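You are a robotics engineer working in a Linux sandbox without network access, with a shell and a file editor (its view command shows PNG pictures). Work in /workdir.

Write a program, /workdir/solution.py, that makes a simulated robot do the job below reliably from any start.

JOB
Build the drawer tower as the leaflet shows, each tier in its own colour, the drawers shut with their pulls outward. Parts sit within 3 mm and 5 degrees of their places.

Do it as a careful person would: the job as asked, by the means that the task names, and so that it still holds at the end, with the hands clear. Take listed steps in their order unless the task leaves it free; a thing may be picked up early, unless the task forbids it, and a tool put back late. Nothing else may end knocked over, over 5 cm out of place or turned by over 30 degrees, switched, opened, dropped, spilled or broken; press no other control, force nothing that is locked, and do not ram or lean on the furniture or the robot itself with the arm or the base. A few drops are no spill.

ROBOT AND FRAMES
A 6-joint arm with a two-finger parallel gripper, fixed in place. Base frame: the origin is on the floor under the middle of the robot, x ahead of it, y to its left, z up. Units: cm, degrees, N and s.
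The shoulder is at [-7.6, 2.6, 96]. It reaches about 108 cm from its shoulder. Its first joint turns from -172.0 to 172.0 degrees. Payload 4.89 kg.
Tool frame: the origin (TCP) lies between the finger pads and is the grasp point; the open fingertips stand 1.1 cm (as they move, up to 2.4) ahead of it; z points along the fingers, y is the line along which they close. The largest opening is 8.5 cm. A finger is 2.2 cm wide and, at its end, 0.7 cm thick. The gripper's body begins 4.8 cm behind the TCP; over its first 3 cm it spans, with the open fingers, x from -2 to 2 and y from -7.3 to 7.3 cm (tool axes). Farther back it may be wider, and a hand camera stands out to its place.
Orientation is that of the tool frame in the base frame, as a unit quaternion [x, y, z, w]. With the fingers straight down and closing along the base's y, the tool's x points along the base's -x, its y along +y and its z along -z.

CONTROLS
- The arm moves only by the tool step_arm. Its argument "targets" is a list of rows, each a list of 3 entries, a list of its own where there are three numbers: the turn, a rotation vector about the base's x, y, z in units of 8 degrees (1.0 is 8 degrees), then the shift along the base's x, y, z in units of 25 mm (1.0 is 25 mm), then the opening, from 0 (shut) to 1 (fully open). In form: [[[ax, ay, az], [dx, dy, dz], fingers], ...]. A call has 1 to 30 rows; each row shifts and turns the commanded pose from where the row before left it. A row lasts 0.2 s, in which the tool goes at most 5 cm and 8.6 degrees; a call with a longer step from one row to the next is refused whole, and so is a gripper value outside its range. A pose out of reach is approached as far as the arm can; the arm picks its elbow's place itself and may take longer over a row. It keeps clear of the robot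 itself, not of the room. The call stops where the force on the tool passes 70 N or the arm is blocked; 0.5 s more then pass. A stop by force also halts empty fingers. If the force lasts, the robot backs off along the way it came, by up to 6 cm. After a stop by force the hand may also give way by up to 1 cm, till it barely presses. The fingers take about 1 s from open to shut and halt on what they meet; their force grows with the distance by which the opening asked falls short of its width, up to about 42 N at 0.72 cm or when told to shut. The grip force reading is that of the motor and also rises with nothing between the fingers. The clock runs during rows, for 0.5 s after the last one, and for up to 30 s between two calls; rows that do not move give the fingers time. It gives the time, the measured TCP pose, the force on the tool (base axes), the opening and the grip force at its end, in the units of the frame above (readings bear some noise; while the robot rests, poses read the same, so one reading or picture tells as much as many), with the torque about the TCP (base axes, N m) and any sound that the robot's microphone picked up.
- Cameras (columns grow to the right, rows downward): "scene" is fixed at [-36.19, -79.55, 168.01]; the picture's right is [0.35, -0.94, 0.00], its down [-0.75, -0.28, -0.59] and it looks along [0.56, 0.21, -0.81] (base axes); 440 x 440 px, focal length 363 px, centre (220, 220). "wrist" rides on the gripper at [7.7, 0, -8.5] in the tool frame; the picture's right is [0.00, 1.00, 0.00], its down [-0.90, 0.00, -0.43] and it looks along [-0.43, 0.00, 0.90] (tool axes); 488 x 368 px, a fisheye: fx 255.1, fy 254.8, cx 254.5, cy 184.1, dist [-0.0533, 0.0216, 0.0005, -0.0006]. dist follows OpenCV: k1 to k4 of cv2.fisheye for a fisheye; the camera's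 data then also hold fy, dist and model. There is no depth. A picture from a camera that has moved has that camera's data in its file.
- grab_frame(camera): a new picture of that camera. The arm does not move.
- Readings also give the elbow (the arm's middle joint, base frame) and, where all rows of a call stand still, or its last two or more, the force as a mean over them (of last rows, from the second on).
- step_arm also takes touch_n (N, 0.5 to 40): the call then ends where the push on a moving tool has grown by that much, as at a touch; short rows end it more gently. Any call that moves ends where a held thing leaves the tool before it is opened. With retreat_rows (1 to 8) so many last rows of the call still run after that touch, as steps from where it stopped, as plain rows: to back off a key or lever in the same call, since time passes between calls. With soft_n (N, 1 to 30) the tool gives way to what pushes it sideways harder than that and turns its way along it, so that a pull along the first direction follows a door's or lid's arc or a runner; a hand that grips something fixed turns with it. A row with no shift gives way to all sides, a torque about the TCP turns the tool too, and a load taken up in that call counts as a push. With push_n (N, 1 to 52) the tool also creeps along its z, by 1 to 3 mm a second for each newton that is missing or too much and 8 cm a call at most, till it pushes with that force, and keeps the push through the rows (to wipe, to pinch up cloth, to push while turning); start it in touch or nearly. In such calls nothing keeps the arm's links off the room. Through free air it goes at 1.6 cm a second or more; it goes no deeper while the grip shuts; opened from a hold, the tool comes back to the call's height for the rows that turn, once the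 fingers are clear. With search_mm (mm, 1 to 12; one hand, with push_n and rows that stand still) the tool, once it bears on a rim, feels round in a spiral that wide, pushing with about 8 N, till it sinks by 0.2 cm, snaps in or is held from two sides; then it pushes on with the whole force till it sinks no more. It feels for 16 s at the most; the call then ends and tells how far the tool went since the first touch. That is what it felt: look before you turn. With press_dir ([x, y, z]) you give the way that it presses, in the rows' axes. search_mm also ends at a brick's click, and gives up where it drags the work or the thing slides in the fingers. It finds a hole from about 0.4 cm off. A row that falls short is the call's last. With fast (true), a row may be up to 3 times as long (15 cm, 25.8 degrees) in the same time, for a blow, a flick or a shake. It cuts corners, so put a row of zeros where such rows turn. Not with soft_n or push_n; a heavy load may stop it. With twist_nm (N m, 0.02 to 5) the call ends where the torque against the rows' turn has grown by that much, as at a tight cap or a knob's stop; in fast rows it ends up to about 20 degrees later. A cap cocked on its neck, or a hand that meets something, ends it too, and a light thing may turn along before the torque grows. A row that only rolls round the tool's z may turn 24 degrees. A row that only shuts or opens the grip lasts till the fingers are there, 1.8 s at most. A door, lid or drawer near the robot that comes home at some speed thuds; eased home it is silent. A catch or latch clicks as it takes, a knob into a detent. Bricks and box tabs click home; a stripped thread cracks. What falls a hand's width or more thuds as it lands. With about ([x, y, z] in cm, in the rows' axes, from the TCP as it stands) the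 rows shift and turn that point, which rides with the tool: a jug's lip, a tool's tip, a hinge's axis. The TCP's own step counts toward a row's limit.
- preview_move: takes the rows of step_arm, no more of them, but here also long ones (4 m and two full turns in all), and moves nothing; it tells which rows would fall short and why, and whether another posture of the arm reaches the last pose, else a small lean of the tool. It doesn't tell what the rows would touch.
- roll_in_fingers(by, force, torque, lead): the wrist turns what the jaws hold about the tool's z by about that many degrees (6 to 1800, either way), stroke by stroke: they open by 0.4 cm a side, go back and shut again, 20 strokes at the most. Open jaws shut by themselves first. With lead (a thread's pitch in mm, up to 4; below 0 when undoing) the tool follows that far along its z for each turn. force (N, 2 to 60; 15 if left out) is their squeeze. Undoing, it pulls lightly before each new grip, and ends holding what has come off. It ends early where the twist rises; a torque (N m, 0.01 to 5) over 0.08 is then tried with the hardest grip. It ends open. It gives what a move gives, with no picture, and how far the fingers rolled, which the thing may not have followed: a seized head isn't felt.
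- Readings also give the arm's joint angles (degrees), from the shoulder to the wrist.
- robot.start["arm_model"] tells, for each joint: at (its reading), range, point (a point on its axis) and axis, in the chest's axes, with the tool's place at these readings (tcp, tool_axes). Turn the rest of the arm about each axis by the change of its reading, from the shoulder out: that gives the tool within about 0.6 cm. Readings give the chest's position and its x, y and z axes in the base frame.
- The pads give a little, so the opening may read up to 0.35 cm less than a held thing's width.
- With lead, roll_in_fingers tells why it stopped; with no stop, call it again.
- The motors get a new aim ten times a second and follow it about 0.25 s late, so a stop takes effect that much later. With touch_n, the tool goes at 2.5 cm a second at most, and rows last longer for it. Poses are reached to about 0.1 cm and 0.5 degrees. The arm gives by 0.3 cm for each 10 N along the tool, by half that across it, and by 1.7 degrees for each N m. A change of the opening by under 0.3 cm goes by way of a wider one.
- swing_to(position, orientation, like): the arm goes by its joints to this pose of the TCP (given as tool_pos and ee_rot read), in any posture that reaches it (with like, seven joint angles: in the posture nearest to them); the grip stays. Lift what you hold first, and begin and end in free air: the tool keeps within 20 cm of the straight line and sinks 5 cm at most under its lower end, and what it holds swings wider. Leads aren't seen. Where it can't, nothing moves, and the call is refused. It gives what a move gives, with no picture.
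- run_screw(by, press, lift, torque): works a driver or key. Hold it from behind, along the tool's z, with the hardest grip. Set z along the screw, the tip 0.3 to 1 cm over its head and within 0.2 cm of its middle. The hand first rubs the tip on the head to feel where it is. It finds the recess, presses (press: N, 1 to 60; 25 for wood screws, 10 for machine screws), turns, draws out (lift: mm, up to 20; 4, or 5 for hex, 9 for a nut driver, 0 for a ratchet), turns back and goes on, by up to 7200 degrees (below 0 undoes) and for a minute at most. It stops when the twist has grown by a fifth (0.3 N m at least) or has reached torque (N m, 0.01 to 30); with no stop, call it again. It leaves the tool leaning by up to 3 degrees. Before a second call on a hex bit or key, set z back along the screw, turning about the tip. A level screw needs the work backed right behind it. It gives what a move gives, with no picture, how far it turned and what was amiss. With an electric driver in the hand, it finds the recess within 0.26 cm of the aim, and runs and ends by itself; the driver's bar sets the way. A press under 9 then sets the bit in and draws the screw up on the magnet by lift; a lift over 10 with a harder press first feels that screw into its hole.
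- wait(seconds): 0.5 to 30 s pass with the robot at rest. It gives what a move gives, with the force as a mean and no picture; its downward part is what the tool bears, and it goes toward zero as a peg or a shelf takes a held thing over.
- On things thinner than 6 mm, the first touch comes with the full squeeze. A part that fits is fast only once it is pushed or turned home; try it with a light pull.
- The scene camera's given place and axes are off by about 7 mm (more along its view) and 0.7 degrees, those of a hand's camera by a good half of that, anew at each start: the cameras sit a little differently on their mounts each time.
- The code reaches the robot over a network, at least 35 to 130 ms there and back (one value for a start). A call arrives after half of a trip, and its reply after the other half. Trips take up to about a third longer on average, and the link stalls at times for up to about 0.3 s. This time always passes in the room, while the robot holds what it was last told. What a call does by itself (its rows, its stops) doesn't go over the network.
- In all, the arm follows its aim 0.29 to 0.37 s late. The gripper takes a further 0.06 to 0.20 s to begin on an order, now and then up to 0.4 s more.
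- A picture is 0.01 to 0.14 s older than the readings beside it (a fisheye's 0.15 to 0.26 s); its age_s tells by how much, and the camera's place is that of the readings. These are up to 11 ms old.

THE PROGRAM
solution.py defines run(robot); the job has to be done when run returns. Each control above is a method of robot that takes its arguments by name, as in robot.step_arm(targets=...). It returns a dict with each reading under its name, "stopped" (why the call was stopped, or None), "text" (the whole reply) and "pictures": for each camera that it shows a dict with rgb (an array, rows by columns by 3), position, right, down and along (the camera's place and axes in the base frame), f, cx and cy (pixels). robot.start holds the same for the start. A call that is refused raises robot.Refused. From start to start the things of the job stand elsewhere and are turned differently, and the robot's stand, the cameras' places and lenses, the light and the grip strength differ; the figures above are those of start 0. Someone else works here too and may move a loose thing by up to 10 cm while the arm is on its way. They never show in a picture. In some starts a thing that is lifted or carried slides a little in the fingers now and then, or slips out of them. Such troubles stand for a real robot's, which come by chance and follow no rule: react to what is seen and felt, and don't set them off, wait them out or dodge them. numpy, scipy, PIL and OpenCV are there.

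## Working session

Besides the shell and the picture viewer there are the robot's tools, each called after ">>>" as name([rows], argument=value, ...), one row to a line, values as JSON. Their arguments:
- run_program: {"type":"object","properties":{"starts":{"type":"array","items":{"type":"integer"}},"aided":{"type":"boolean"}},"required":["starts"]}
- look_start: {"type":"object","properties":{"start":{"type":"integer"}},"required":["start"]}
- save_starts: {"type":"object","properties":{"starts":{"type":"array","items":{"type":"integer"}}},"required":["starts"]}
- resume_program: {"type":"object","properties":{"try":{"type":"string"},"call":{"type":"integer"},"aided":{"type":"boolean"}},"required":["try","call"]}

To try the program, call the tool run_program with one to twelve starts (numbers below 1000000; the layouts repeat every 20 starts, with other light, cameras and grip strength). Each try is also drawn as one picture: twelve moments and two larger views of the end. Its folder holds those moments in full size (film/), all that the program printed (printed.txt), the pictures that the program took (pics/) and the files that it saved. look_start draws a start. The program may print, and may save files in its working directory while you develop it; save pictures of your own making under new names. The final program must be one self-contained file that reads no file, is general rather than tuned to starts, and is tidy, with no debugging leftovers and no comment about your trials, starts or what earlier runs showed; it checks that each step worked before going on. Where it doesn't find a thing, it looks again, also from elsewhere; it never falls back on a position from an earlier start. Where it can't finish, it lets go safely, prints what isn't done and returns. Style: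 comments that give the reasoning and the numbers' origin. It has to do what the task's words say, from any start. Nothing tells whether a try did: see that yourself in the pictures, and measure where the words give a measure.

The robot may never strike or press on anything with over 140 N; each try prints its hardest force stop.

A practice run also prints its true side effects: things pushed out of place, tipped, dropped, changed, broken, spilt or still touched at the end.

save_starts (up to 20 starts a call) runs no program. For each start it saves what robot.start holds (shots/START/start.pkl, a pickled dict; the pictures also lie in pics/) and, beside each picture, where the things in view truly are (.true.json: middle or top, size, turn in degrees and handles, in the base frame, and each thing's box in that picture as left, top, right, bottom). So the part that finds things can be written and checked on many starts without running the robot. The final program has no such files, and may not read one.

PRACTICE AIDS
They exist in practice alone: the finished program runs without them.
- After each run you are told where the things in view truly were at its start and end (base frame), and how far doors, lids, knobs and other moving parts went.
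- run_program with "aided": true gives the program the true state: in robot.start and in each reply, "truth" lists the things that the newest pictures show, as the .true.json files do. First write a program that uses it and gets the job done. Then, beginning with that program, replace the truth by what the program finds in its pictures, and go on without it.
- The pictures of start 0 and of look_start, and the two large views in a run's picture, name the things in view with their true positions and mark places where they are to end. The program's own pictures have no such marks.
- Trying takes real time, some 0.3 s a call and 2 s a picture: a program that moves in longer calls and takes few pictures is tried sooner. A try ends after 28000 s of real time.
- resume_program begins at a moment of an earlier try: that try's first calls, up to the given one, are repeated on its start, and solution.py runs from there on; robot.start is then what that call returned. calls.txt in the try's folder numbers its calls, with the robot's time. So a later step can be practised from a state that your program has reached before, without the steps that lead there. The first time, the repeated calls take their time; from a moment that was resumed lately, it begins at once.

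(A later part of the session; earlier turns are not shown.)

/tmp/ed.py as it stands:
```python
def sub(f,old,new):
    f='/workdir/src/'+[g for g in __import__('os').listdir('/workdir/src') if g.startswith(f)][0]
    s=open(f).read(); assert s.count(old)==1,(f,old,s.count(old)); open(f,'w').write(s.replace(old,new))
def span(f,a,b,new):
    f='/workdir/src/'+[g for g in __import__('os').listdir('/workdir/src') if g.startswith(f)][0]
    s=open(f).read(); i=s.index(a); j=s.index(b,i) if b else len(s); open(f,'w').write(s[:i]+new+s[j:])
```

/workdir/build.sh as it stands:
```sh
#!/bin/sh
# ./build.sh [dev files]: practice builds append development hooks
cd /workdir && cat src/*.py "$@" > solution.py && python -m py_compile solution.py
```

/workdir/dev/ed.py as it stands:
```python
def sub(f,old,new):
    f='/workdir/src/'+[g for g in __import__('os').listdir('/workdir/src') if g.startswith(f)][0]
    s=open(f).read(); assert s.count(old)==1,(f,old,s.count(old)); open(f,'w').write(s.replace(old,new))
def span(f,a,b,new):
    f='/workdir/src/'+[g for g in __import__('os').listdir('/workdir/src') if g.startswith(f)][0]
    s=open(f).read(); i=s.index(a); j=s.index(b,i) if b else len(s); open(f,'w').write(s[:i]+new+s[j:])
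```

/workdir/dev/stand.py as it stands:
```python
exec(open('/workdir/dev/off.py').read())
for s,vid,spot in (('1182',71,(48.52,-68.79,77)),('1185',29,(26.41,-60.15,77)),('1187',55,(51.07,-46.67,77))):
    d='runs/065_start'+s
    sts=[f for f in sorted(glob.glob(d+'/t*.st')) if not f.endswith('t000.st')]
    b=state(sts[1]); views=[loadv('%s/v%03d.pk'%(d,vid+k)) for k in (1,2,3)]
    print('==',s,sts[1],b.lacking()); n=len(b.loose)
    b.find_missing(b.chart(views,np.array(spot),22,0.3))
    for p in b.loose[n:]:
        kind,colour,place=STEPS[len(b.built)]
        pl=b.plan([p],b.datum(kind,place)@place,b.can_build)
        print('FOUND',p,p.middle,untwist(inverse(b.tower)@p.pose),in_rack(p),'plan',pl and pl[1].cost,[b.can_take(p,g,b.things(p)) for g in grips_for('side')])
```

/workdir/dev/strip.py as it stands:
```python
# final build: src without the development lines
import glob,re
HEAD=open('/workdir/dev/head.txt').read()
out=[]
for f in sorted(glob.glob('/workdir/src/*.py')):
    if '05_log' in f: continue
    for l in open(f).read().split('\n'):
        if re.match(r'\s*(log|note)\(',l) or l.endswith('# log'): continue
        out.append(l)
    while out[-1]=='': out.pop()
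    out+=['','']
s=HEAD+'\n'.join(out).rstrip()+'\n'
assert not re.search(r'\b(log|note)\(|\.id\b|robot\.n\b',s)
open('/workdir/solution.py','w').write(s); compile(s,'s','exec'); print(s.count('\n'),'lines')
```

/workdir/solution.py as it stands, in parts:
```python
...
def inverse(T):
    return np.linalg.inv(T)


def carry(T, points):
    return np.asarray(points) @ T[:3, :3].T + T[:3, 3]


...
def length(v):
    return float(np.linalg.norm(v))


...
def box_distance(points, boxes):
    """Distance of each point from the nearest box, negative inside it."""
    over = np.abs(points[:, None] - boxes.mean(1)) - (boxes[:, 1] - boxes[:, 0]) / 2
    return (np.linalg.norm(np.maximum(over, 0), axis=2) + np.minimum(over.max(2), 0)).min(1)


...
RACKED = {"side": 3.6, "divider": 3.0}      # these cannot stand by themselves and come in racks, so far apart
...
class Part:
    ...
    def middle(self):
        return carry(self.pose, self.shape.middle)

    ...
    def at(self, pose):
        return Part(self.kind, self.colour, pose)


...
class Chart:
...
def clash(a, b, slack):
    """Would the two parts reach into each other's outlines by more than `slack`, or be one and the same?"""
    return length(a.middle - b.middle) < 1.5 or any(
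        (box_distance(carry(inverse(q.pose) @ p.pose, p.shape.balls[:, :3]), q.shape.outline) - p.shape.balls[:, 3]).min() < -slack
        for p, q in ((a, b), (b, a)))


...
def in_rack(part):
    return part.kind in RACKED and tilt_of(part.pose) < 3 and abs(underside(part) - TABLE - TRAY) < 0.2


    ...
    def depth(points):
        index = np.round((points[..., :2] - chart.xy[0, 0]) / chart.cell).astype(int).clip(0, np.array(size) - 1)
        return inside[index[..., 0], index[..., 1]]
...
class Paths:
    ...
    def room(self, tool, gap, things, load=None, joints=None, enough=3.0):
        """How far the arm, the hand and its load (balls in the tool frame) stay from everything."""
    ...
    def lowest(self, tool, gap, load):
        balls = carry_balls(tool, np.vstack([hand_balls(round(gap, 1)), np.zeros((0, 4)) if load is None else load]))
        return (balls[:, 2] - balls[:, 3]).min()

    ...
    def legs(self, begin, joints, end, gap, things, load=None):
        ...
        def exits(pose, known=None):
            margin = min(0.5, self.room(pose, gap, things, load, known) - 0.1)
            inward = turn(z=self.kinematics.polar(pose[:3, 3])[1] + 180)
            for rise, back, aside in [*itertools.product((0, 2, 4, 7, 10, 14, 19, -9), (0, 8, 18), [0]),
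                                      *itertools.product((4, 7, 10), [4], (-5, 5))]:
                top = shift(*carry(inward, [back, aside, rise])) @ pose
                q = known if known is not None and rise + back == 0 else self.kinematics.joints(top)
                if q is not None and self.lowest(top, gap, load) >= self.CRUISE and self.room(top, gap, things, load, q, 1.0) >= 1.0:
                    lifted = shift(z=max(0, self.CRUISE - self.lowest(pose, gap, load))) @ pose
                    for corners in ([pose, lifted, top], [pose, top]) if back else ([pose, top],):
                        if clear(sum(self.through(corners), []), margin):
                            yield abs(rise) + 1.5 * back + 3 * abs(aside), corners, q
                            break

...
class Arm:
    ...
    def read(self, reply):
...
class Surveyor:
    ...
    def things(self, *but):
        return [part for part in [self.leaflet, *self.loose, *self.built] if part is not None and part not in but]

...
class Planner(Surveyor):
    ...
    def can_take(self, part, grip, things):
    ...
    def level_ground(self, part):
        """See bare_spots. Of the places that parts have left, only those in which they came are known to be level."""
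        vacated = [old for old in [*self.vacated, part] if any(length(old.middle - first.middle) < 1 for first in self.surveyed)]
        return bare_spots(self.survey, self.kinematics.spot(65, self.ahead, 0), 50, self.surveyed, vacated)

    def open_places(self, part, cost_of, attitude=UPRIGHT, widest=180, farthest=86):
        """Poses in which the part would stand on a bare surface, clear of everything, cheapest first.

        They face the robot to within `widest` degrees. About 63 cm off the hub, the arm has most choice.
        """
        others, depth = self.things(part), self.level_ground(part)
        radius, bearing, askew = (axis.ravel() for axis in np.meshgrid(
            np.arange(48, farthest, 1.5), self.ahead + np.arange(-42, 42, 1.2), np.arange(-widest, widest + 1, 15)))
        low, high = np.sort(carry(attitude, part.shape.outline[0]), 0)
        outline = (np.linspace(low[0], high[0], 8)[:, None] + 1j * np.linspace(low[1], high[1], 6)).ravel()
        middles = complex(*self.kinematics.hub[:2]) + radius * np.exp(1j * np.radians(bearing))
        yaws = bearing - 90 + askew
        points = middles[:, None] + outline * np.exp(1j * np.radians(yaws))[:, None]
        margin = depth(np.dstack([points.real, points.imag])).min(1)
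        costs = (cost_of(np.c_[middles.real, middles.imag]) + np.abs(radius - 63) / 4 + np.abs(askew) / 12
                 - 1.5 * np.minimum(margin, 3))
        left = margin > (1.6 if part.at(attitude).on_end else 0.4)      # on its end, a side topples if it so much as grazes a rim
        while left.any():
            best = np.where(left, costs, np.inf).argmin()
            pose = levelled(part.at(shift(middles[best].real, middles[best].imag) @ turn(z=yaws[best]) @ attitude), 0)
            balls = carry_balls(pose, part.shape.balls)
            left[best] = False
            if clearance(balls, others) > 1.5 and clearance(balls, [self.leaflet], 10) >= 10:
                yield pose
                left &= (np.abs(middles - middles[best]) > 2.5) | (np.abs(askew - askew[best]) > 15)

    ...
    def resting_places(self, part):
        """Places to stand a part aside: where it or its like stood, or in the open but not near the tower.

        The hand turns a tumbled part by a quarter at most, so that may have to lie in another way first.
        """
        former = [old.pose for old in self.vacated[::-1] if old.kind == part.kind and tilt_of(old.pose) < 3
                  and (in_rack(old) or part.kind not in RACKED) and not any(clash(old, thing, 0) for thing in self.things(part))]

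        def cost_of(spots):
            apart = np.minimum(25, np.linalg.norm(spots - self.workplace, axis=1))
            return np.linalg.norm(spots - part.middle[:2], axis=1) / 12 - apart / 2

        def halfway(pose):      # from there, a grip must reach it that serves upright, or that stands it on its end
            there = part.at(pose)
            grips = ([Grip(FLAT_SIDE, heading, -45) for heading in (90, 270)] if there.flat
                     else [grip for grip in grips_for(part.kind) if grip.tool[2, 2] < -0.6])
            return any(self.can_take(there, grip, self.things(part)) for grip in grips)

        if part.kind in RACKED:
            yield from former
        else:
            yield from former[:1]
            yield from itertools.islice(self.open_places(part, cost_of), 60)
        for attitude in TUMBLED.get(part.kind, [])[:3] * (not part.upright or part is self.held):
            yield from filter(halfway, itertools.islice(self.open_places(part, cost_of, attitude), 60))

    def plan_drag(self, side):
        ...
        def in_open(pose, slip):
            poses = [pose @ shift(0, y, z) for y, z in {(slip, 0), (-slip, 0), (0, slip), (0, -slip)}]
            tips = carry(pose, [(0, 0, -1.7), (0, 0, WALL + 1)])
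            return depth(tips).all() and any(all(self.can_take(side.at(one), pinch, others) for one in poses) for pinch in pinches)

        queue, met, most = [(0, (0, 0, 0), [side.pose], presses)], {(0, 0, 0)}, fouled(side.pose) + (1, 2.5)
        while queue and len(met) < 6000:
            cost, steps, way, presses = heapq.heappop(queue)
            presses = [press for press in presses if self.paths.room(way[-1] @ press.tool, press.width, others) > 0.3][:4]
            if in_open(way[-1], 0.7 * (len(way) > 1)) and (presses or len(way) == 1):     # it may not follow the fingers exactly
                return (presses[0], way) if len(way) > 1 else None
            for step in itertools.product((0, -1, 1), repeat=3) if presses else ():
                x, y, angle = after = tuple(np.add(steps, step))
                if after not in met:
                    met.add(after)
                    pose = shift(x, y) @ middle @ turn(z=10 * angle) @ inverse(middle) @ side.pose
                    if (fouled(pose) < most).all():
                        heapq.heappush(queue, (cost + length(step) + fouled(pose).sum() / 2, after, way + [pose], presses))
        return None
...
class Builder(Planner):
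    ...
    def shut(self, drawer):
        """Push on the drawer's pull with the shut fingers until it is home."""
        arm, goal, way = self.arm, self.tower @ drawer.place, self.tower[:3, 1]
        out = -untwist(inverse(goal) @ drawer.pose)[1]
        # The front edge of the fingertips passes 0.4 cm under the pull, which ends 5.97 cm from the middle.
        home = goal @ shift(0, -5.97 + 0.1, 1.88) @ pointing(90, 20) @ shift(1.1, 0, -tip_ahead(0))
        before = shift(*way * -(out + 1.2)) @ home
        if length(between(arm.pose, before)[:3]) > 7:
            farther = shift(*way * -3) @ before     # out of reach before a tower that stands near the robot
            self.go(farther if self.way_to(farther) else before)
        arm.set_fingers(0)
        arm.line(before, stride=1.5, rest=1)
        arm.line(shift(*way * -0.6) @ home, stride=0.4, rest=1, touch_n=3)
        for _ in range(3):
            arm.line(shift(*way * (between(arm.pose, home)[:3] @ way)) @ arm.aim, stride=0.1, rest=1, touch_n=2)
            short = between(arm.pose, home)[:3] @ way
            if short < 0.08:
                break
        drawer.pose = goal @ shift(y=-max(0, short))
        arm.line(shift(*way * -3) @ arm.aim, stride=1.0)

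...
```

```bash
cd /workdir && python - <<'E'
exec(open('dev/ed.py').read())
sub('50','''    return length(a.middle - b.middle) < 1.5 or any(
        (box_distance(carry(inverse(q.pose) @ p.pose, p.shape.balls[:, :3]), q.shape.outline) - p.shape.balls[:, 3]).min() < -slack
        for p, q in ((a, b), (b, a)))
''','''    def gap(one, other):
        balls = one.shape.balls
        return (box_distance(carry(inverse(other.pose) @ one.pose, balls[:, :3]), other.shape.outline) - balls[:, 3]).min()
    return length(a.middle - b.middle) < 1.5 or gap(a, b) < -slack or gap(b, a) < -slack
''')
sub('75','''        left = margin > (1.6 if part.at(attitude).on_end else 0.4)      # on its end, a side topples if it so much as grazes a rim
''','''        # On its end, a side topples if it so much as grazes a rim.
        left = margin > (1.6 if part.at(attitude).on_end else 0.4)
''')
sub('75','''            return depth(tips).all() and any(all(self.can_take(side.at(one), pinch, others) for one in poses) for pinch in pinches)
''','''            return depth(tips).all() and any(all(self.can_take(side.at(one), pinch, others) for one in poses)
                                             for pinch in pinches)
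''')
sub('75','''            if in_open(way[-1], 0.7 * (len(way) > 1)) and (presses or len(way) == 1):     # it may not follow the fingers exactly
''','''            # It may not follow the fingers exactly.
            if in_open(way[-1], 0.7 * (len(way) > 1)) and (presses or len(way) == 1):
''')
sub('75','''        vacated = [old for old in [*self.vacated, part] if any(length(old.middle - first.middle) < 1 for first in self.surveyed)]
''','''        vacated = [old for old in [*self.vacated, part]
                   if any(length(old.middle - first.middle) < 1 for first in self.surveyed)]
''')
sub('75','''                  and (in_rack(old) or part.kind not in RACKED) and not any(clash(old, thing, 0) for thing in self.things(part))]
''','''                  and (in_rack(old) or part.kind not in RACKED)
                  and not any(clash(old, thing, 0) for thing in self.things(part))]
''')
sub('80','''which ends 5.97 cm from the middle.
''','''which ends 5.97 cm from the middle.
        # They aim 1 mm beyond that, as the arm may stop short by as much.
''')
E
python dev/strip.py && python dev/unused.py; grep -n "#\|\"\"\"" solution.py | sed -n 1,140p | cut -c1-170 | grep -v "\-\-\-\-\-" | sed 's/^[0-9]*: *//' | grep -o '#.*\|""".*' | head -120
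```

```text
2553 lines
unused []
undefined set()
long [(1195, 133)]
"""Builds the drawer tower as the leaflet shows it.
"""
"""A step did not work out; the text says what was seen or felt."""
# Poses are 4 x 4 matrices, lengths are in cm and angles in degrees.
"""The pose that turns by this rotation vector."""
"""Shift and turn, both in the base's axes, that lead from pose A to pose B."""
"""Tool pointing down, its camera looking toward `heading`; the fingers lean that way too."""
"""For each point: does one of the boxes (n x 2 x 3: low, high corner) hide it from the eye?"""
"""Distance of each point from the nearest box, negative inside it."""
"""Balls (x, y, z, radius) that line the boxes, for collision checks."""
"""The boxes (x0, x1, y0, y1, z0, z1) and their mirror images along an axis."""
# The kit. Sizes were measured by fitting these models to close pictures from
# many sides. Each part's x runs across the tower, y to its back and z up.
"""A solid made of boxes, less `cut`, plus `extra`, with points along its edges.
"""
# just outside the boxes, to tell which points are hidden
"""A grid line is an outer edge where one of its four cells is filled, an inner one with three."""
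# corners are blurred
# short edges tell parts apart; long ones are everywhere
"""Points just off the surface, to read the part's colour at."""
# height of the table's top
# the floor of the kit's trays lies this much higher
# and the top of the dividers' rack this much
# thickness of base, decks and top
# under the base
# clear height of a tier
# edges are rounded, so they appear this much lower
# middle of the side panels' slots
# middle of the wide drawer's grooves
"""Origin under the middle of the box; the pull points to -y."""
# A side's origin lies under its body, between the lower tabs. The tabs are chamfered, so they look slimmer.
# The cup's upright corners are well rounded, so they are cut back.
# The leaflet is an A3 sheet with a stand behind it. Room is spared for the scene camera's or hand camera's error.
# What the kit holds, in the order in which it is looked for: large and hard to mistake first.
# A deck's few edges would also fit the top, but not the other way round.
# these cannot stand by themselves and come in racks, so far apart
# Turns about z that leave a part looking and fitting the same.
# How parts may come to lie after a fall. Their upper side is toward -y, where the hand comes from.
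# on its end, and flat
# how much speaks for this end being the front
# in the tower's frame, once it is built in
# The robot's own shape and joints.
"""How far the fingertips stand ahead of the TCP: they swing on 5.68 cm links (1.1 open, 2.4 shut)."""
"""Pads, fingers and their links in the tool frame."""
"""The fingers' balls come first."""
"""The arm with its elbow up and its wrist ahead, the posture that reaches farthest."""
# Keep off the joints' ends, the stretched elbow and the wrist's straight positions.
# preview_move shows the arm meeting the robot's body from -109 on
"""The six joint angles for a tool pose, or None out of reach."""
# the hand would come near the robot's own column
"""Elbow, forearm's end, wrist's middle and tool, as poses."""
# the joints' housings are 12 cm thick at most
# Measuring: the models' edges are fitted to the edges in the hand camera's pictures.
"""One picture. `mount` is shared by all views of a camera: its error on its mount."""
# the palm takes up so many of the hand camera's lowest rows
# the palm's rim is cut back
# this picture's own small error of pose
"""The same camera with the tool elsewhere, to tell what it would see."""
"""Pinhole or fisheye projection of points in the camera's frame."""
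"""1 for the pixels that the hand leaves free."""
# too near for its corners to give its outline
"""Pixels of base-frame points, and which lie in the picture, clear of its black rim."""
"""Which points are in the picture and hidden by neither the hand nor one of the parts."""
"""The edge points of some parts that one view should show."""
# a change of colour per pixel from which on an edge counts in full
# Farther than 20 cm, every second point will do.
# the holder hides its lower half
"""Where the points fall now, and how many pixels they move across their edge per cm."""
"""Inner edges are faint, edges seen end-on say little, and close pairs blur into one."""
# a good point is within 0.4 px
"""Pixels across the edge per cm and degree of a twist in `frame`."""
"""The change of colour across each edge point, every half pixel up to `reach` pixels away."""
"""For each point: the way to the likeliest edge in the picture, and how clear that is (0 to 1)."""
"""Ways to the edges with their least-squares weights."""
"""Move the parts as one by a twist in `frame`; returns the frame moved along."""
"""Try all twists on a grid within `spans` and take the one that puts most points on edges.
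"""
# One step of the grid moves the points by about 1.2 px, or more if the grid would be too large.
# in doubt, stay near
"""Move the parts as one onto their edges. `sigmas` tell how far each twist in `frame` may be off."""
# Points share their errors in runs along an edge, so they count a fifth each.
"""How much of the parts' edges the pictures show within a pixel of its place, and how much they should."""
"""Copies of standing parts, fitted as one but held near their known place."""
"""The motion by which standing parts have been pushed out of their known place.
"""
"""Axes at the pads' middle: y is the line along which they close, z the held part's axis that points up."""
"""Fit a side or divider in the fingers, from the pose in which it was taken. True if it has moved.
"""
# shadows change the colour slowly
# it has three such edges at most, but nothing else has its colour
# held off balance, it pivots more
# beyond that it would have left the fingers
# The edges are rounded, so a part that has not moved may seem 1.5 mm too high and a little turned.
# It seldom moves along its length, so that has to be borne out by two more edges.
"""Fit any other part in the fingers, from the pose in which it was last seen and had the `usual` support.
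"""
"""Which of the kit's colours each pixel has; wide enough for any of the cameras' casts."""
"""The share of the part's visible surface that has its colour."""
# in the rack, its faces take on the neighbours' colours
"""Level axes at the part's middle, with y along the part's own."""
"""Search for the camera's error in this one view, so that no edge is taken for its neighbour."""
"""Fit the camera's mounting error together with the resting parts' places, over many views."""
# The mount is off by some 4 mm and 0.4 degrees, a reading by 0.3 mm and 0.06 degrees.
# the part was moved before or since this view
# Finding: pictures are laid flat onto level planes, where templates are slid over them.
"""Maps of colours and of edges, for any height, averaged over the views."""
"""It covers the spots and `margin` around them. What the `hiders` hide is left out."""
"""Keys are the colours' names, the numbers of the edges' directions, and "seen"."""
# A view counts less the farther off and the more aslant it is.
# Only edges within some 20 degrees of this direction count.
"""The best places (score, pose) for a template of rows (x, y, z, colour or direction, weight)."""
# The leaflet is an A3 sheet that leans back by 30 degrees. These are its coloured pictures and
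# some blank spots, in cm to the right of and up from the middle of its lower edge.
"""The leaflet, or None unless at least half of its marks are seen."""
# The kit has the same colours. But the leaflet stands behind it and faces the robot, to be read.
"""The pose of a part in this attitude, with its middle over the origin and its underside so far above the table."""
"""The level edges and the coloured spots that the part shows from above."""
# in shade it is as grey as the trays, so only faces in full light count
# The few edges across a long part tell more than the many along it.
"""Would the two parts reach into each other's outlines by more than `slack`, or be one and the same?"""grep: warning: stray \ before -
grep: warning: stray \ before -
grep: warning: stray \ before -
grep: warning: stray \ before -
```

```bash
cd /workdir && python - <<'E'
exec(open('dev/ed.py').read())
sub('55','''                if q is not None and self.lowest(top, gap, load) >= self.CRUISE and self.room(top, gap, things, load, q, 1.0) >= 1.0:
''','''                if (q is not None and self.lowest(top, gap, load) >= self.CRUISE
                        and self.room(top, gap, things, load, q, 1.0) >= 1.0):
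''')
E
./build.sh && (timeout 500 python dev/sim.py 14 | tail -1 & timeout 500 python dev/sim.py 7 | tail -1; wait); python dev/stand.py | grep -o "^FOUND.\{60\}"; python dev/strip.py; python dev/unused.py; rm -rf old/src_067; cp -r src old/src_067; cp solution.py old/final_067.py
```

```text
14 ok (array([63., -3.]), 0) robot s 725 cpu 34 [(0.0,), 0.0, 0.0, 0.0, 0.0, 0.0, 0.0, 0.0, 0.0, 0.0, 0.0, 0.0, 0.0, 1.5, 1.5, 0.5, 1.5, 1.0, 'true 2.0'] []
7 ok (array([64.,  5.]), 0) robot s 740 cpu 46 [(0.0,), 0.0, 1.0, 0.0, 0.0, 0.0, 0.0, 0.0, 0.0, 0.0, 0.0, 0.0, 0.0, 1.5, 1.5, 0.5, 0.5, 1.0, 'true 2.0'] []
FOUND blue side [ 48.67 -68.96  77.99] [ 10.49   0.53   0.72   0.
FOUND pink side [ 26.82 -60.91  77.99] [  8.34   2.29   0.71   0.
2554 lines
unused []
undefined set()
long []
```

>>> run_program(starts=[2012,2013,2014,2015,2016,2017,2018,2019,2020,2021,2022,2023])

```text
start 2012: the program ran to its end; ended at 56 s after 31 calls; force stops 0; side effects: none; picture: runs/067_start2012/film.png
truly, at the start (base frame, cm): tower base middle [46.6, -62.6, 77.8], turned -132.0 degrees; side panel middle [29.5, -87.5, 78.6], turned 135.0 degrees; side panel middle [26.9, -84.9, 78.6], turned 135.0 degrees; wide drawer middle [63.2, -43.6, 77.6], turned -50.0 degrees; divider middle [14.4, -72.3, 77.3], turned 135.0 degrees; divider middle [12.2, -70.2, 77.3], turned 135.0 degrees; deck middle [62.1, -22.0, 78.2], turned -50.0 degrees; side panel middle [24.4, -82.4, 78.6], turned 135.0 degrees; side panel middle [21.8, -79.8, 78.6], turned 135.0 degrees; small drawer middle [37.1, -77.2, 77.6], turned 135.0 degrees; small drawer middle [29.2, -70.1, 77.6], turned -125.0 degrees; deck middle [73.3, -35.1, 78.2], turned -50.0 degrees; side panel middle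 [19.3, -77.3, 78.6], turned 135.0 degrees; side panel middle [16.8, -74.7, 78.6], turned 135.0 degrees; small drawer middle [18.7, -62.4, 77.6], turned -126.0 degrees; small drawer middle [29.8, -46.3, 77.1], turned 178.0 degrees
truly, at the end (base frame, cm): tower base middle [46.6, -62.6, 77.8], turned -132.0 degrees; side panel middle [29.5, -87.5, 78.6], turned 135.0 degrees; side panel middle [26.9, -84.9, 78.6], turned 135.0 degrees; wide drawer middle [63.2, -43.6, 77.6], turned -50.0 degrees; divider middle [14.4, -72.3, 77.3], turned 135.0 degrees; divider middle [12.2, -70.2, 77.3], turned 135.0 degrees; deck middle [62.1, -22.0, 78.2], turned -50.0 degrees; side panel middle [24.4, -82.4, 78.6], turned 135.0 degrees; side panel middle [21.8, -79.8, 78.6], turned 135.0 degrees; small drawer middle [37.1, -77.2, 77.6], turned 135.0 degrees; small drawer middle [29.2, -70.1, 77.6], turned -125.0 degrees; deck middle [73.3, -35.1, 78.2], turned -50.0 degrees; side panel middle [19.3, -77.3, 78.6], turned 135.0 degrees; side panel middle [16.8, -74.7, 78.6], turned 135.0 degrees; small drawer middle [18.7, -62.4, 77.6], turned -126.0 degrees; small drawer middle [29.8, -46.3, 77.1], turned 178.0 degrees
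Trouble: the leaflet was not found.
Trouble: the leaflet was not found.
Trouble: the leaflet was not found.
Trouble: the arm is out of reach.
Trouble: the arm is out of reach.
Trouble: the arm is out of reach.
Trouble: the arm is out of reach.
Stopped: 7 tries in a row failed. Not done: pink base, pink side, pink side, pink wide drawer, yellow divider, yellow divider, white deck, white side, white side, blue deck, blue side, blue side, blue top, white small drawer, white small drawer, blue small drawer, blue small drawer, pink cup.

start 2013: the program ran to its end; ended at 1123 s after 710 calls; force stops 0; side effects: none; picture: runs/067_start2013/film.png
truly, at the start (base frame, cm): tower base middle [42.5, -61.3, 77.8], turned 93.0 degrees; side panel middle [25.9, -89.4, 78.6], turned 135.0 degrees; side panel middle [23.3, -86.9, 78.6], turned 135.0 degrees; wide drawer middle [59.3, -48.3, 77.6], turned -45.0 degrees; divider middle [10.6, -74.4, 77.3], turned 135.0 degrees; divider middle [8.5, -72.3, 77.3], turned 135.0 degrees; deck middle [56.3, -26.9, 78.2], turned -45.0 degrees; side panel middle [20.8, -84.3, 78.6], turned 135.0 degrees; side panel middle [18.2, -81.8, 78.6], turned 135.0 degrees; small drawer middle [33.4, -79.0, 77.6], turned 135.0 degrees; small drawer middle [26.5, -48.7, 77.1], turned -72.0 degrees; deck middle [68.6, -38.9, 78.2], turned -45.0 degrees; side panel middle [15.6, -79.3, 78.6], turned 135.0 degrees; side panel middle [13.1, -76.8, 78.6], turned 135.0 degrees; small drawer middle [21.1, -67.0, 77.6], turned 135.0 degrees; small drawer middle [15.0, -60.9, 77.6], turned 135.0 degrees
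truly, at the end (base frame, cm): tower base middle [45.3, -58.6, 77.8], turned -147.0 degrees; side panel middle [39.8, -62.3, 78.3], turned -147.0 degrees; side panel middle [50.8, -55.1, 78.3], turned -147.0 degrees; wide drawer middle [44.7, -58.0, 78.1], turned -147.0 degrees; deck middle [45.3, -58.7, 83.3], turned -147.0 degrees; side panel middle [39.8, -62.3, 83.7], turned -147.0 degrees; side panel middle [50.7, -55.1, 83.7], turned -147.0 degrees; small drawer middle [42.2, -59.9, 83.5], turned -147.0 degrees; small drawer middle [47.5, -56.4, 83.5], turned -147.0 degrees; deck middle [45.2, -58.7, 88.7], turned -147.0 degrees; side panel middle [39.6, -62.3, 89.1], turned -147.0 degrees; side panel middle [50.6, -55.0, 89.1], turned -147.0 degrees; small drawer middle [42.1, -59.6, 88.9], turned -147.0 degrees; small drawer middle [47.3, -56.4, 88.9], turned -147.0 degrees; tower lid middle [45.1, -58.6, 92.6], turned -147.0 degrees; pen cup middle [43.5, -62.2, 95.3], turned 33.0 degrees
Trouble: a part slipped out of the fingers.
The tower is built and its drawers are shut.

start 2014: the program ran to its end; ended at 1102 s after 644 calls; force stops 0; side effects: none; picture: runs/067_start2014/film.png
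truly, at the start (base frame, cm): tower base middle [40.4, -53.2, 77.8], turned 108.0 degrees; side panel middle [24.8, -83.4, 78.6], turned 136.0 degrees; side panel middle [22.2, -80.9, 78.6], turned 136.0 degrees; wide drawer middle [59.9, -42.4, 77.6], turned -49.0 degrees; divider middle [9.4, -68.6, 77.3], turned 136.0 degrees; divider middle [7.3, -66.5, 77.3], turned 136.0 degrees; deck middle [58.6, -20.8, 78.2], turned -49.0 degrees; side panel middle [19.6, -78.4, 78.6], turned 136.0 degrees; side panel middle [17.1, -75.9, 78.6], turned 136.0 degrees; small drawer middle [32.3, -73.0, 77.6], turned 136.0 degrees; small drawer middle [29.0, -41.1, 77.1], turned -112.0 degrees; deck middle [69.9, -33.8, 78.2], turned -49.0 degrees; side panel middle [14.5, -73.4, 78.6], turned 136.0 degrees; side panel middle [11.9, -70.9, 78.6], turned 136.0 degrees; small drawer middle [19.9, -61.1, 77.6], turned 136.0 degrees; small drawer middle [13.7, -55.1, 77.6], turned 136.0 degrees
truly, at the end (base frame, cm): tower base middle [44.5, -50.0, 77.8], turned -142.0 degrees; side panel middle [39.4, -54.0, 78.3], turned -142.0 degrees; side panel middle [49.7, -46.0, 78.3], turned -142.0 degrees; wide drawer middle [44.1, -49.4, 78.1], turned -142.0 degrees; deck middle [44.6, -50.0, 83.3], turned -142.0 degrees; side panel middle [39.4, -54.0, 83.7], turned -142.0 degrees; side panel middle [49.8, -45.9, 83.7], turned -143.0 degrees; small drawer middle [41.7, -51.3, 83.5], turned -142.0 degrees; small drawer middle [46.7, -47.4, 83.5], turned -142.0 degrees; deck middle [44.6, -49.9, 88.7], turned -142.0 degrees; side panel middle [39.3, -53.9, 89.1], turned -142.0 degrees; side panel middle [49.7, -45.9, 89.1], turned -143.0 degrees; small drawer middle [41.5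, -51.3, 88.9], turned -143.0 degrees; small drawer middle [46.5, -47.3, 88.9], turned -142.0 degrees; tower lid middle [44.5, -49.8, 92.6], turned -142.0 degrees; pen cup middle [43.3, -53.6, 95.3], turned -142.0 degrees
The tower is built and its drawers are shut.

start 2015: the program ran to its end; ended at 1104 s after 637 calls; force stops 0; side effects: none; picture: runs/067_start2015/film.png
truly, at the start (base frame, cm): tower base middle [45.1, -67.2, 77.8], turned 58.0 degrees; side panel middle [26.5, -96.1, 78.6], turned 131.0 degrees; side panel middle [24.1, -93.4, 78.6], turned 131.0 degrees; wide drawer middle [59.7, -52.4, 77.6], turned -45.0 degrees; divider middle [12.5, -79.9, 77.3], turned 131.0 degrees; divider middle [10.6, -77.7, 77.3], turned 131.0 degrees; deck middle [56.9, -30.9, 78.2], turned -45.0 degrees; side panel middle [21.8, -90.7, 78.6], turned 131.0 degrees; side panel middle [19.4, -88.0, 78.6], turned 131.0 degrees; small drawer middle [34.0, -84.0, 77.6], turned 67.0 degrees; small drawer middle [26.7, -61.5, 77.1], turned -143.0 degrees; deck middle [69.0, -43.2, 78.2], turned -45.0 degrees; side panel middle [17.1, -85.2, 78.6], turned 131.0 degrees; side panel middle [14.7, -82.5, 78.6], turned 131.0 degrees; small drawer middle [23.6, -73.4, 77.6], turned 131.0 degrees; small drawer middle [33.5, -49.1, 77.1], turned 166.0 degrees
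truly, at the end (base frame, cm): tower base middle [47.8, -65.9, 77.8], turned -147.0 degrees; side panel middle [42.4, -69.4, 78.3], turned -148.0 degrees; side panel middle [53.4, -62.4, 78.3], turned -147.0 degrees; wide drawer middle [47.4, -65.2, 78.1], turned -147.0 degrees; deck middle [47.9, -65.9, 83.3], turned -148.0 degrees; side panel middle [42.4, -69.4, 83.7], turned -147.0 degrees; side panel middle [53.5, -62.4, 83.7], turned -147.0 degrees; small drawer middle [44.9, -67.0, 83.5], turned -147.0 degrees; small drawer middle [50.1, -63.6, 83.5], turned -148.0 degrees; deck middle [48.0, -65.9, 88.7], turned -147.0 degrees; side panel middle [42.4, -69.4, 89.1], turned -148.0 degrees; side panel middle [53.4, -62.3, 89.1], turned -147.0 degrees; small drawer middle [44.8, -67.0, 88.9], turned -148.0 degrees; small drawer middle [50.1, -63.6, 88.9], turned -147.0 degrees; tower lid middle [47.9, -65.8, 92.6], turned -147.0 degrees; pen cup middle [46.2, -69.3, 95.3], turned -57.0 degrees
The tower is built and its drawers are shut.

start 2016: the program ran to its end; ended at 1091 s after 619 calls; force stops 0; side effects: none; picture: runs/067_start2016/film.png
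truly, at the start (base frame, cm): tower base middle [35.6, -57.3, 77.8], turned -8.0 degrees; side panel middle [25.9, -91.0, 78.6], turned 135.0 degrees; side panel middle [23.4, -88.5, 78.6], turned 135.0 degrees; wide drawer middle [61.0, -48.3, 77.6], turned -47.0 degrees; divider middle [10.8, -75.9, 77.3], turned 135.0 degrees; divider middle [8.7, -73.8, 77.3], turned 135.0 degrees; deck middle [58.8, -26.7, 78.2], turned -47.0 degrees; side panel middle [20.8, -85.9, 78.6], turned 135.0 degrees; side panel middle [18.3, -83.4, 78.6], turned 135.0 degrees; small drawer middle [52.8, -64.8, 77.1], turned -79.0 degrees; small drawer middle [27.5, -74.6, 77.6], turned 135.0 degrees; deck middle [70.6, -39.2, 78.2], turned -47.0 degrees; side panel middle [15.8, -80.8, 78.6], turned 135.0 degrees; side panel middle [13.2, -78.3, 78.6], turned 135.0 degrees; small drawer middle [21.4, -68.6, 77.6], turned 135.0 degrees; small drawer middle [15.3, -62.5, 77.6], turned 135.0 degrees
truly, at the end (base frame, cm): tower base middle [41.5, -52.3, 77.8], turned -145.0 degrees; side panel middle [36.1, -56.1, 78.3], turned -145.0 degrees; side panel middle [46.9, -48.6, 78.3], turned -145.0 degrees; wide drawer middle [41.0, -51.5, 78.1], turned -145.0 degrees; deck middle [41.5, -52.3, 83.3], turned -145.0 degrees; side panel middle [36.1, -56.1, 83.7], turned -145.0 degrees; side panel middle [46.9, -48.6, 83.7], turned -145.0 degrees; small drawer middle [38.4, -53.5, 83.5], turned -145.0 degrees; small drawer middle [43.7, -49.9, 83.5], turned -145.0 degrees; deck middle [41.6, -52.4, 88.7], turned -145.0 degrees; side panel middle [36.2, -56.2, 89.1], turned -147.0 degrees; side panel middle [47.0, -48.7, 89.1], turned -145.0 degrees; small drawer middle [21.5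, -68.6, 77.6], turned 134.0 degrees; small drawer middle [43.8, -50.0, 88.9], turned -145.0 degrees; tower lid middle [41.7, -52.7, 93.0], turned -147.0 degrees; pen cup middle [9.9, -88.7, 78.1], turned 48.0 degrees
Trouble: a part slipped out of the fingers.
Trouble: the blue small drawer does not stand as it was last seen.
Trouble: a part slipped out of the fingers.
Trouble: the blue small drawer does not stand as it was last seen.
Trouble: the blue small drawer does not stand as it was last seen.
Trouble: the blue deck is not seen where it was built.
Trouble: the blue deck is not seen where it was built.
Stopped: 7 tries in a row failed. Not done: blue small drawer, pink cup.

start 2017: the program ran to its end; ended at 1152 s after 705 calls; force stops 0; side effects: none; picture: runs/067_start2017/film.png
truly, at the start (base frame, cm): tower base middle [47.1, -67.0, 77.8], turned 111.0 degrees; side panel middle [29.5, -94.5, 78.6], turned 135.0 degrees; side panel middle [26.9, -92.0, 78.6], turned 135.0 degrees; wide drawer middle [58.8, -51.0, 77.6], turned -35.0 degrees; divider middle [14.4, -79.4, 77.3], turned 135.0 degrees; divider middle [12.2, -77.3, 77.3], turned 135.0 degrees; deck middle [57.0, -31.1, 78.2], turned -45.0 degrees; side panel middle [24.4, -89.4, 78.6], turned 135.0 degrees; side panel middle [21.8, -86.9, 78.6], turned 135.0 degrees; small drawer middle [33.9, -81.9, 77.6], turned 61.0 degrees; small drawer middle [26.4, -57.5, 77.1], turned 28.0 degrees; deck middle [69.1, -43.4, 78.2], turned -45.0 degrees; side panel middle [19.3, -84.4, 78.6], turned 135.0 degrees; side panel middle [16.8, -81.8, 78.6], turned 135.0 degrees; small drawer middle [24.9, -72.1, 77.6], turned 135.0 degrees; small drawer middle [18.8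, -66.0, 77.6], turned 135.0 degrees
truly, at the end (base frame, cm): tower base middle [39.7, -55.1, 77.8], turned -148.0 degrees; side panel middle [34.1, -58.7, 78.3], turned 32.0 degrees; side panel middle [45.3, -51.7, 78.3], turned -148.0 degrees; wide drawer middle [39.2, -54.5, 78.1], turned -148.0 degrees; deck middle [39.7, -55.2, 83.3], turned -148.0 degrees; side panel middle [34.1, -58.8, 83.7], turned -148.0 degrees; side panel middle [45.2, -51.8, 83.7], turned -148.0 degrees; small drawer middle [41.9, -53.0, 83.5], turned -148.0 degrees; small drawer middle [36.6, -56.3, 83.5], turned -148.0 degrees; deck middle [39.6, -55.2, 88.7], turned -148.0 degrees; side panel middle [34.0, -58.7, 89.1], turned -148.0 degrees; side panel middle [45.1, -51.7, 89.1], turned -147.0 degrees; small drawer middle [36.5, -56.3, 88.9], turned -148.0 degrees; small drawer middle [41.8, -52.9, 88.9], turned -148.0 degrees; tower lid middle [39.6, -55.2, 92.6], turned -147.0 degrees; pen cup middle [37.9, -58.6, 95.3], turned 123.0 degrees
The tower is built and its drawers are shut.

start 2018: the program ran to its end; ended at 1283 s after 754 calls; force stops 0; side effects: none; picture: runs/067_start2018/film.png
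truly, at the start (base frame, cm): tower base middle [32.8, -59.6, 77.8], turned 146.0 degrees; side panel middle [26.0, -97.3, 78.6], turned 133.0 degrees; side panel middle [23.6, -94.6, 78.6], turned 133.0 degrees; wide drawer middle [60.2, -55.1, 77.6], turned -63.0 degrees; divider middle [11.5, -81.6, 77.3], turned 133.0 degrees; divider middle [9.5, -79.4, 77.3], turned 133.0 degrees; deck middle [58.7, -32.8, 78.2], turned -48.0 degrees; side panel middle [21.1, -92.0, 78.6], turned 133.0 degrees; side panel middle [18.7, -89.4, 78.6], turned 133.0 degrees; small drawer middle [47.7, -76.1, 77.1], turned -41.0 degrees; small drawer middle [32.6, -87.0, 77.6], turned 71.0 degrees; deck middle [70.2, -45.7, 78.2], turned -48.0 degrees; side panel middle [16.3, -86.7, 78.6], turned 133.0 degrees; side panel middle [13.8, -84.1, 78.6], turned 133.0 degrees; small drawer middle [22.3, -74.7, 77.6], turned 133.0 degrees; small drawer middle [16.5, -68.4, 77.6], turned 133.0 degrees
truly, at the end (base frame, cm): tower base middle [35.5, -55.7, 77.8], turned -152.0 degrees; side panel middle [29.8, -58.8, 78.3], turned -152.0 degrees; side panel middle [41.3, -52.6, 78.3], turned -152.0 degrees; wide drawer middle [35.2, -55.0, 78.1], turned -152.0 degrees; deck middle [35.6, -55.7, 83.3], turned -152.0 degrees; side panel middle [29.8, -58.8, 83.7], turned -152.0 degrees; side panel middle [41.3, -52.6, 83.7], turned -152.0 degrees; small drawer middle [38.0, -53.6, 83.5], turned -152.0 degrees; small drawer middle [32.5, -56.5, 83.5], turned -152.0 degrees; deck middle [35.5, -55.7, 88.7], turned -152.0 degrees; side panel middle [29.7, -58.8, 89.1], turned -152.0 degrees; side panel middle [41.2, -52.6, 89.1], turned -152.0 degrees; small drawer middle [32.3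, -56.5, 88.9], turned -152.0 degrees; small drawer middle [37.9, -53.5, 88.9], turned -151.0 degrees; tower lid middle [35.5, -55.6, 92.6], turned -152.0 degrees; pen cup middle [33.7, -58.9, 95.3], turned 29.0 degrees
Trouble: the fingers did not close on the pink cup.
The tower is built and its drawers are shut.

start 2019: the program ran to its end; ended at 1378 s after 772 calls; force stops 0; side effects: none; picture: runs/067_start2019/film.png
truly, at the start (base frame, cm): tower base middle [42.3, -57.1, 77.8], turned -41.0 degrees; side panel middle [22.2, -87.8, 78.6], turned 139.0 degrees; side panel middle [19.5, -85.4, 78.6], turned 139.0 degrees; wide drawer middle [56.5, -42.6, 77.6], turned -45.0 degrees; divider middle [6.2, -73.6, 77.3], turned 139.0 degrees; divider middle [3.9, -71.7, 77.3], turned 139.0 degrees; deck middle [53.7, -21.1, 78.2], turned -45.0 degrees; side panel middle [16.8, -83.0, 78.6], turned 139.0 degrees; side panel middle [14.1, -80.6, 78.6], turned 139.0 degrees; small drawer middle [29.2, -77.0, 77.6], turned 139.0 degrees; small drawer middle [22.7, -71.3, 77.6], turned 139.0 degrees; deck middle [65.8, -33.3, 78.2], turned -45.0 degrees; side panel middle [11.4, -78.3, 78.6], turned 139.0 degrees; side panel middle [8.7, -75.9, 78.6], turned 139.0 degrees; small drawer middle [16.2, -65.6, 77.6], turned 139.0 degrees; small drawer middle [9.8, -60.0, 77.6], turned 139.0 degrees
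truly, at the end (base frame, cm): tower base middle [40.4, -58.1, 77.8], turned -149.0 degrees; side panel middle [34.7, -61.5, 78.3], turned -149.0 degrees; side panel middle [46.0, -54.8, 78.3], turned -149.0 degrees; wide drawer middle [39.9, -57.5, 78.1], turned -149.0 degrees; deck middle [40.4, -58.2, 83.3], turned -149.0 degrees; side panel middle [34.7, -61.6, 83.7], turned -149.0 degrees; side panel middle [46.0, -54.9, 83.7], turned -149.0 degrees; small drawer middle [37.2, -59.2, 83.5], turned -149.0 degrees; small drawer middle [42.7, -55.9, 83.5], turned -149.0 degrees; deck middle [40.3, -58.2, 88.7], turned -149.0 degrees; side panel middle [34.6, -61.5, 89.1], turned -149.0 degrees; side panel middle [46.0, -54.8, 89.1], turned -149.0 degrees; small drawer middle [37.2, -59.1, 88.9], turned -149.0 degrees; small drawer middle [42.7, -55.9, 88.9], turned -149.0 degrees; tower lid middle [40.3, -58.1, 92.6], turned -149.0 degrees; pen cup middle [38.5, -61.7, 95.3], turned -149.0 degrees
Trouble: a part slipped out of the fingers.
Trouble: a part slipped out of the fingers.
The tower is built and its drawers are shut.

start 2020: the program ran to its end; ended at 1135 s after 707 calls; force stops 0; side effects: none; picture: runs/067_start2020/film.png
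truly, at the start (base frame, cm): tower base middle [34.6, -65.7, 77.8], turned -137.0 degrees; side panel middle [18.9, -98.1, 78.6], turned 135.0 degrees; side panel middle [16.3, -95.5, 78.6], turned 135.0 degrees; wide drawer middle [51.7, -53.7, 77.6], turned -50.0 degrees; divider middle [3.7, -82.9, 77.3], turned 135.0 degrees; divider middle [1.6, -80.8, 77.3], turned 135.0 degrees; deck middle [50.6, -32.1, 78.2], turned -50.0 degrees; side panel middle [13.8, -93.0, 78.6], turned 135.0 degrees; side panel middle [11.2, -90.4, 78.6], turned 135.0 degrees; small drawer middle [31.0, -100.3, 77.1], turned -110.0 degrees; small drawer middle [25.8, -86.0, 77.6], turned 142.0 degrees; deck middle [61.8, -45.2, 78.2], turned -50.0 degrees; side panel middle [8.7, -87.9, 78.6], turned 135.0 degrees; side panel middle [6.2, -85.3, 78.6], turned 135.0 degrees; small drawer middle [25.3, -54.0, 77.1], turned -97.0 degrees; small drawer middle [10.7, -70.1, 77.6], turned 162.0 degrees
truly, at the end (base frame, cm): tower base middle [37.7, -64.7, 77.8], turned -154.0 degrees; side panel middle [31.8, -67.6, 78.3], turned -155.0 degrees; side panel middle [43.7, -61.9, 78.3], turned 26.0 degrees; wide drawer middle [37.4, -64.0, 78.1], turned -154.0 degrees; deck middle [37.8, -64.8, 83.3], turned -154.0 degrees; side panel middle [31.8, -67.6, 83.7], turned -155.0 degrees; side panel middle [43.6, -61.9, 83.7], turned -154.0 degrees; small drawer middle [34.7, -65.4, 83.5], turned -154.0 degrees; small drawer middle [40.2, -62.7, 83.5], turned -154.0 degrees; deck middle [37.7, -64.7, 88.7], turned -154.0 degrees; side panel middle [31.8, -67.5, 89.1], turned -155.0 degrees; side panel middle [43.6, -61.8, 89.1], turned -154.0 degrees; small drawer middle [40.2,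 -62.6, 88.9], turned -154.0 degrees; small drawer middle [34.5, -65.4, 88.9], turned -154.0 degrees; tower lid middle [37.7, -64.6, 92.6], turned -154.0 degrees; pen cup middle [35.6, -67.9, 95.3], turned 26.0 degrees
Trouble: the pink side does not stand as it was last seen.
The tower is built and its drawers are shut.

start 2021: the program ran to its end; ended at 1074 s after 633 calls; force stops 0; side effects: none; picture: runs/067_start2021/film.png
truly, at the start (base frame, cm): tower base middle [40.0, -70.0, 77.8], turned -88.0 degrees; side panel middle [20.0, -96.5, 78.6], turned 138.0 degrees; side panel middle [17.3, -94.1, 78.6], turned 138.0 degrees; wide drawer middle [55.2, -49.5, 77.6], turned 37.0 degrees; divider middle [4.1, -82.1, 77.3], turned 138.0 degrees; divider middle [1.9, -80.1, 77.3], turned 138.0 degrees; deck middle [54.9, -29.6, 78.2], turned -48.0 degrees; side panel middle [14.7, -91.6, 78.6], turned 138.0 degrees; side panel middle [12.0, -89.2, 78.6], turned 138.0 degrees; small drawer middle [22.4, -81.6, 77.6], turned -149.0 degrees; small drawer middle [23.6, -58.8, 77.1], turned 51.0 degrees; deck middle [66.3, -42.5, 78.2], turned -48.0 degrees; side panel middle [9.3, -86.8, 78.6], turned 138.0 degrees; side panel middle [6.7, -84.4, 78.6], turned 138.0 degrees; small drawer middle [32.3, -49.9, 77.1], turned 119.0 degrees; small drawer middle [8.0, -68.5, 77.6], turned 138.0 degrees
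truly, at the end (base frame, cm): tower base middle [40.5, -66.8, 77.8], turned -152.0 degrees; side panel middle [34.7, -70.0, 78.3], turned -152.0 degrees; side panel middle [46.2, -63.7, 78.3], turned -151.0 degrees; wide drawer middle [40.1, -66.1, 78.1], turned -152.0 degrees; deck middle [40.5, -66.9, 83.3], turned -152.0 degrees; side panel middle [34.7, -70.0, 83.7], turned -151.0 degrees; side panel middle [46.3, -63.8, 83.7], turned -152.0 degrees; small drawer middle [43.0, -64.7, 83.5], turned -152.0 degrees; small drawer middle [37.4, -67.7, 83.5], turned -152.0 degrees; deck middle [40.5, -66.8, 88.7], turned -152.0 degrees; side panel middle [34.7, -69.9, 89.1], turned -152.0 degrees; side panel middle [46.3, -63.7, 89.1], turned -152.0 degrees; small drawer middle [42.8, -64.6, 88.9], turned -152.0 degrees; small drawer middle [37.3, -67.6, 88.9], turned -152.0 degrees; tower lid middle [40.5, -66.7, 92.6], turned -152.0 degrees; pen cup middle [38.6, -70.1, 95.3], turned -62.0 degrees
The tower is built and its drawers are shut.

start 2022: the program ran to its end; ended at 1188 s after 736 calls; force stops 0; side effects: none; picture: runs/067_start2022/film.png
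truly, at the start (base frame, cm): tower base middle [56.4, -68.7, 77.8], turned 1.0 degrees; side panel middle [36.6, -94.5, 78.6], turned 135.0 degrees; side panel middle [34.0, -92.0, 78.6], turned 135.0 degrees; wide drawer middle [67.7, -53.0, 77.6], turned -47.0 degrees; divider middle [21.4, -79.4, 77.3], turned 135.0 degrees; divider middle [19.3, -77.3, 77.3], turned 135.0 degrees; deck middle [65.7, -31.4, 78.2], turned -47.0 degrees; side panel middle [31.5, -89.4, 78.6], turned 135.0 degrees; side panel middle [28.9, -86.9, 78.6], turned 135.0 degrees; small drawer middle [44.2, -84.3, 77.6], turned 135.0 degrees; small drawer middle [38.1, -78.2, 77.6], turned 135.0 degrees; deck middle [77.4, -44.1, 78.2], turned -47.0 degrees; side panel middle [26.4, -84.4, 78.6], turned 135.0 degrees; side panel middle [23.8, -81.8, 78.6], turned 135.0 degrees; small drawer middle [27.4, -68.4, 77.6], turned -67.0 degrees; small drawer middle [42.5, -55.3, 77.1], turned -7.0 degrees
truly, at the end (base frame, cm): tower base middle [53.8, -63.8, 77.8], turned -143.0 degrees; side panel middle [48.6, -67.8, 78.3], turned -143.0 degrees; side panel middle [59.0, -59.9, 78.3], turned -143.0 degrees; wide drawer middle [53.4, -63.1, 78.1], turned -143.0 degrees; deck middle [53.8, -63.9, 83.3], turned -143.0 degrees; side panel middle [48.6, -67.8, 83.7], turned -143.0 degrees; side panel middle [59.0, -59.9, 83.7], turned -143.0 degrees; small drawer middle [55.8, -61.4, 83.5], turned -143.0 degrees; small drawer middle [50.9, -65.1, 83.5], turned -143.0 degrees; deck middle [53.7, -63.8, 88.7], turned -143.0 degrees; side panel middle [48.5, -67.8, 89.1], turned -143.0 degrees; side panel middle [58.9, -59.8, 89.1], turned -143.0 degrees; small drawer middle [55.7,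 -61.4, 88.9], turned -142.0 degrees; small drawer middle [50.8, -65.1, 88.9], turned -143.0 degrees; tower lid middle [53.7, -63.7, 92.6], turned -143.0 degrees; pen cup middle [52.5, -67.4, 95.3], turned -53.0 degrees
The tower is built and its drawers are shut.

start 2023: the program ran to its end; ended at 1172 s after 678 calls; force stops 0; side effects: none; picture: runs/067_start2023/film.png
truly, at the start (base frame, cm): tower base middle [54.1, -67.6, 77.8], turned 111.0 degrees; side panel middle [35.1, -96.1, 78.6], turned 129.0 degrees; side panel middle [32.8, -93.3, 78.6], turned 129.0 degrees; wide drawer middle [67.2, -51.2, 77.6], turned -46.0 degrees; divider middle [21.6, -79.5, 77.3], turned 129.0 degrees; divider middle [19.7, -77.1, 77.3], turned 129.0 degrees; deck middle [64.6, -29.7, 78.2], turned -46.0 degrees; side panel middle [30.6, -90.5, 78.6], turned 129.0 degrees; side panel middle [28.3, -87.7, 78.6], turned 129.0 degrees; small drawer middle [36.4, -51.8, 77.1], turned -76.0 degrees; small drawer middle [41.2, -81.4, 77.6], turned -136.0 degrees; deck middle [76.6, -42.1, 78.2], turned -46.0 degrees; side panel middle [26.0, -84.9, 78.6], turned 129.0 degrees; side panel middle [23.7, -82.1, 78.6], turned 129.0 degrees; small drawer middle [32.9, -73.3, 77.6], turned 129.0 degrees; small drawer middle [27.4, -66.6, 77.6], turned 129.0 degrees
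truly, at the end (base frame, cm): tower base middle [49.0, -58.0, 77.8], turned -113.0 degrees; side panel middle [46.4, -64.0, 78.3], turned -113.0 degrees; side panel middle [51.6, -51.9, 78.3], turned -113.0 degrees; wide drawer middle [48.2, -57.6, 78.1], turned -113.0 degrees; deck middle [49.0, -58.0, 83.3], turned -113.0 degrees; side panel middle [46.5, -64.0, 83.7], turned -113.0 degrees; side panel middle [51.7, -51.9, 83.7], turned -113.0 degrees; small drawer middle [49.6, -54.9, 83.5], turned -113.0 degrees; small drawer middle [47.2, -60.4, 83.5], turned -113.0 degrees; deck middle [49.1, -58.0, 88.7], turned -114.0 degrees; side panel middle [46.4, -64.0, 89.1], turned -114.0 degrees; side panel middle [51.7, -51.9, 89.1], turned -114.0 degrees; small drawer middle [47.1, -60.6, 88.9], turned -114.0 degrees; small drawer middle [49.7, -54.8, 88.9], turned -114.0 degrees; tower lid middle [49.0, -57.9, 92.6], turned -114.0 degrees; pen cup middle [49.6, -61.7, 95.3], turned 67.0 degrees
Trouble: the fingers met something on their way down to the blue small drawer.
The tower is built and its drawers are shut.
```

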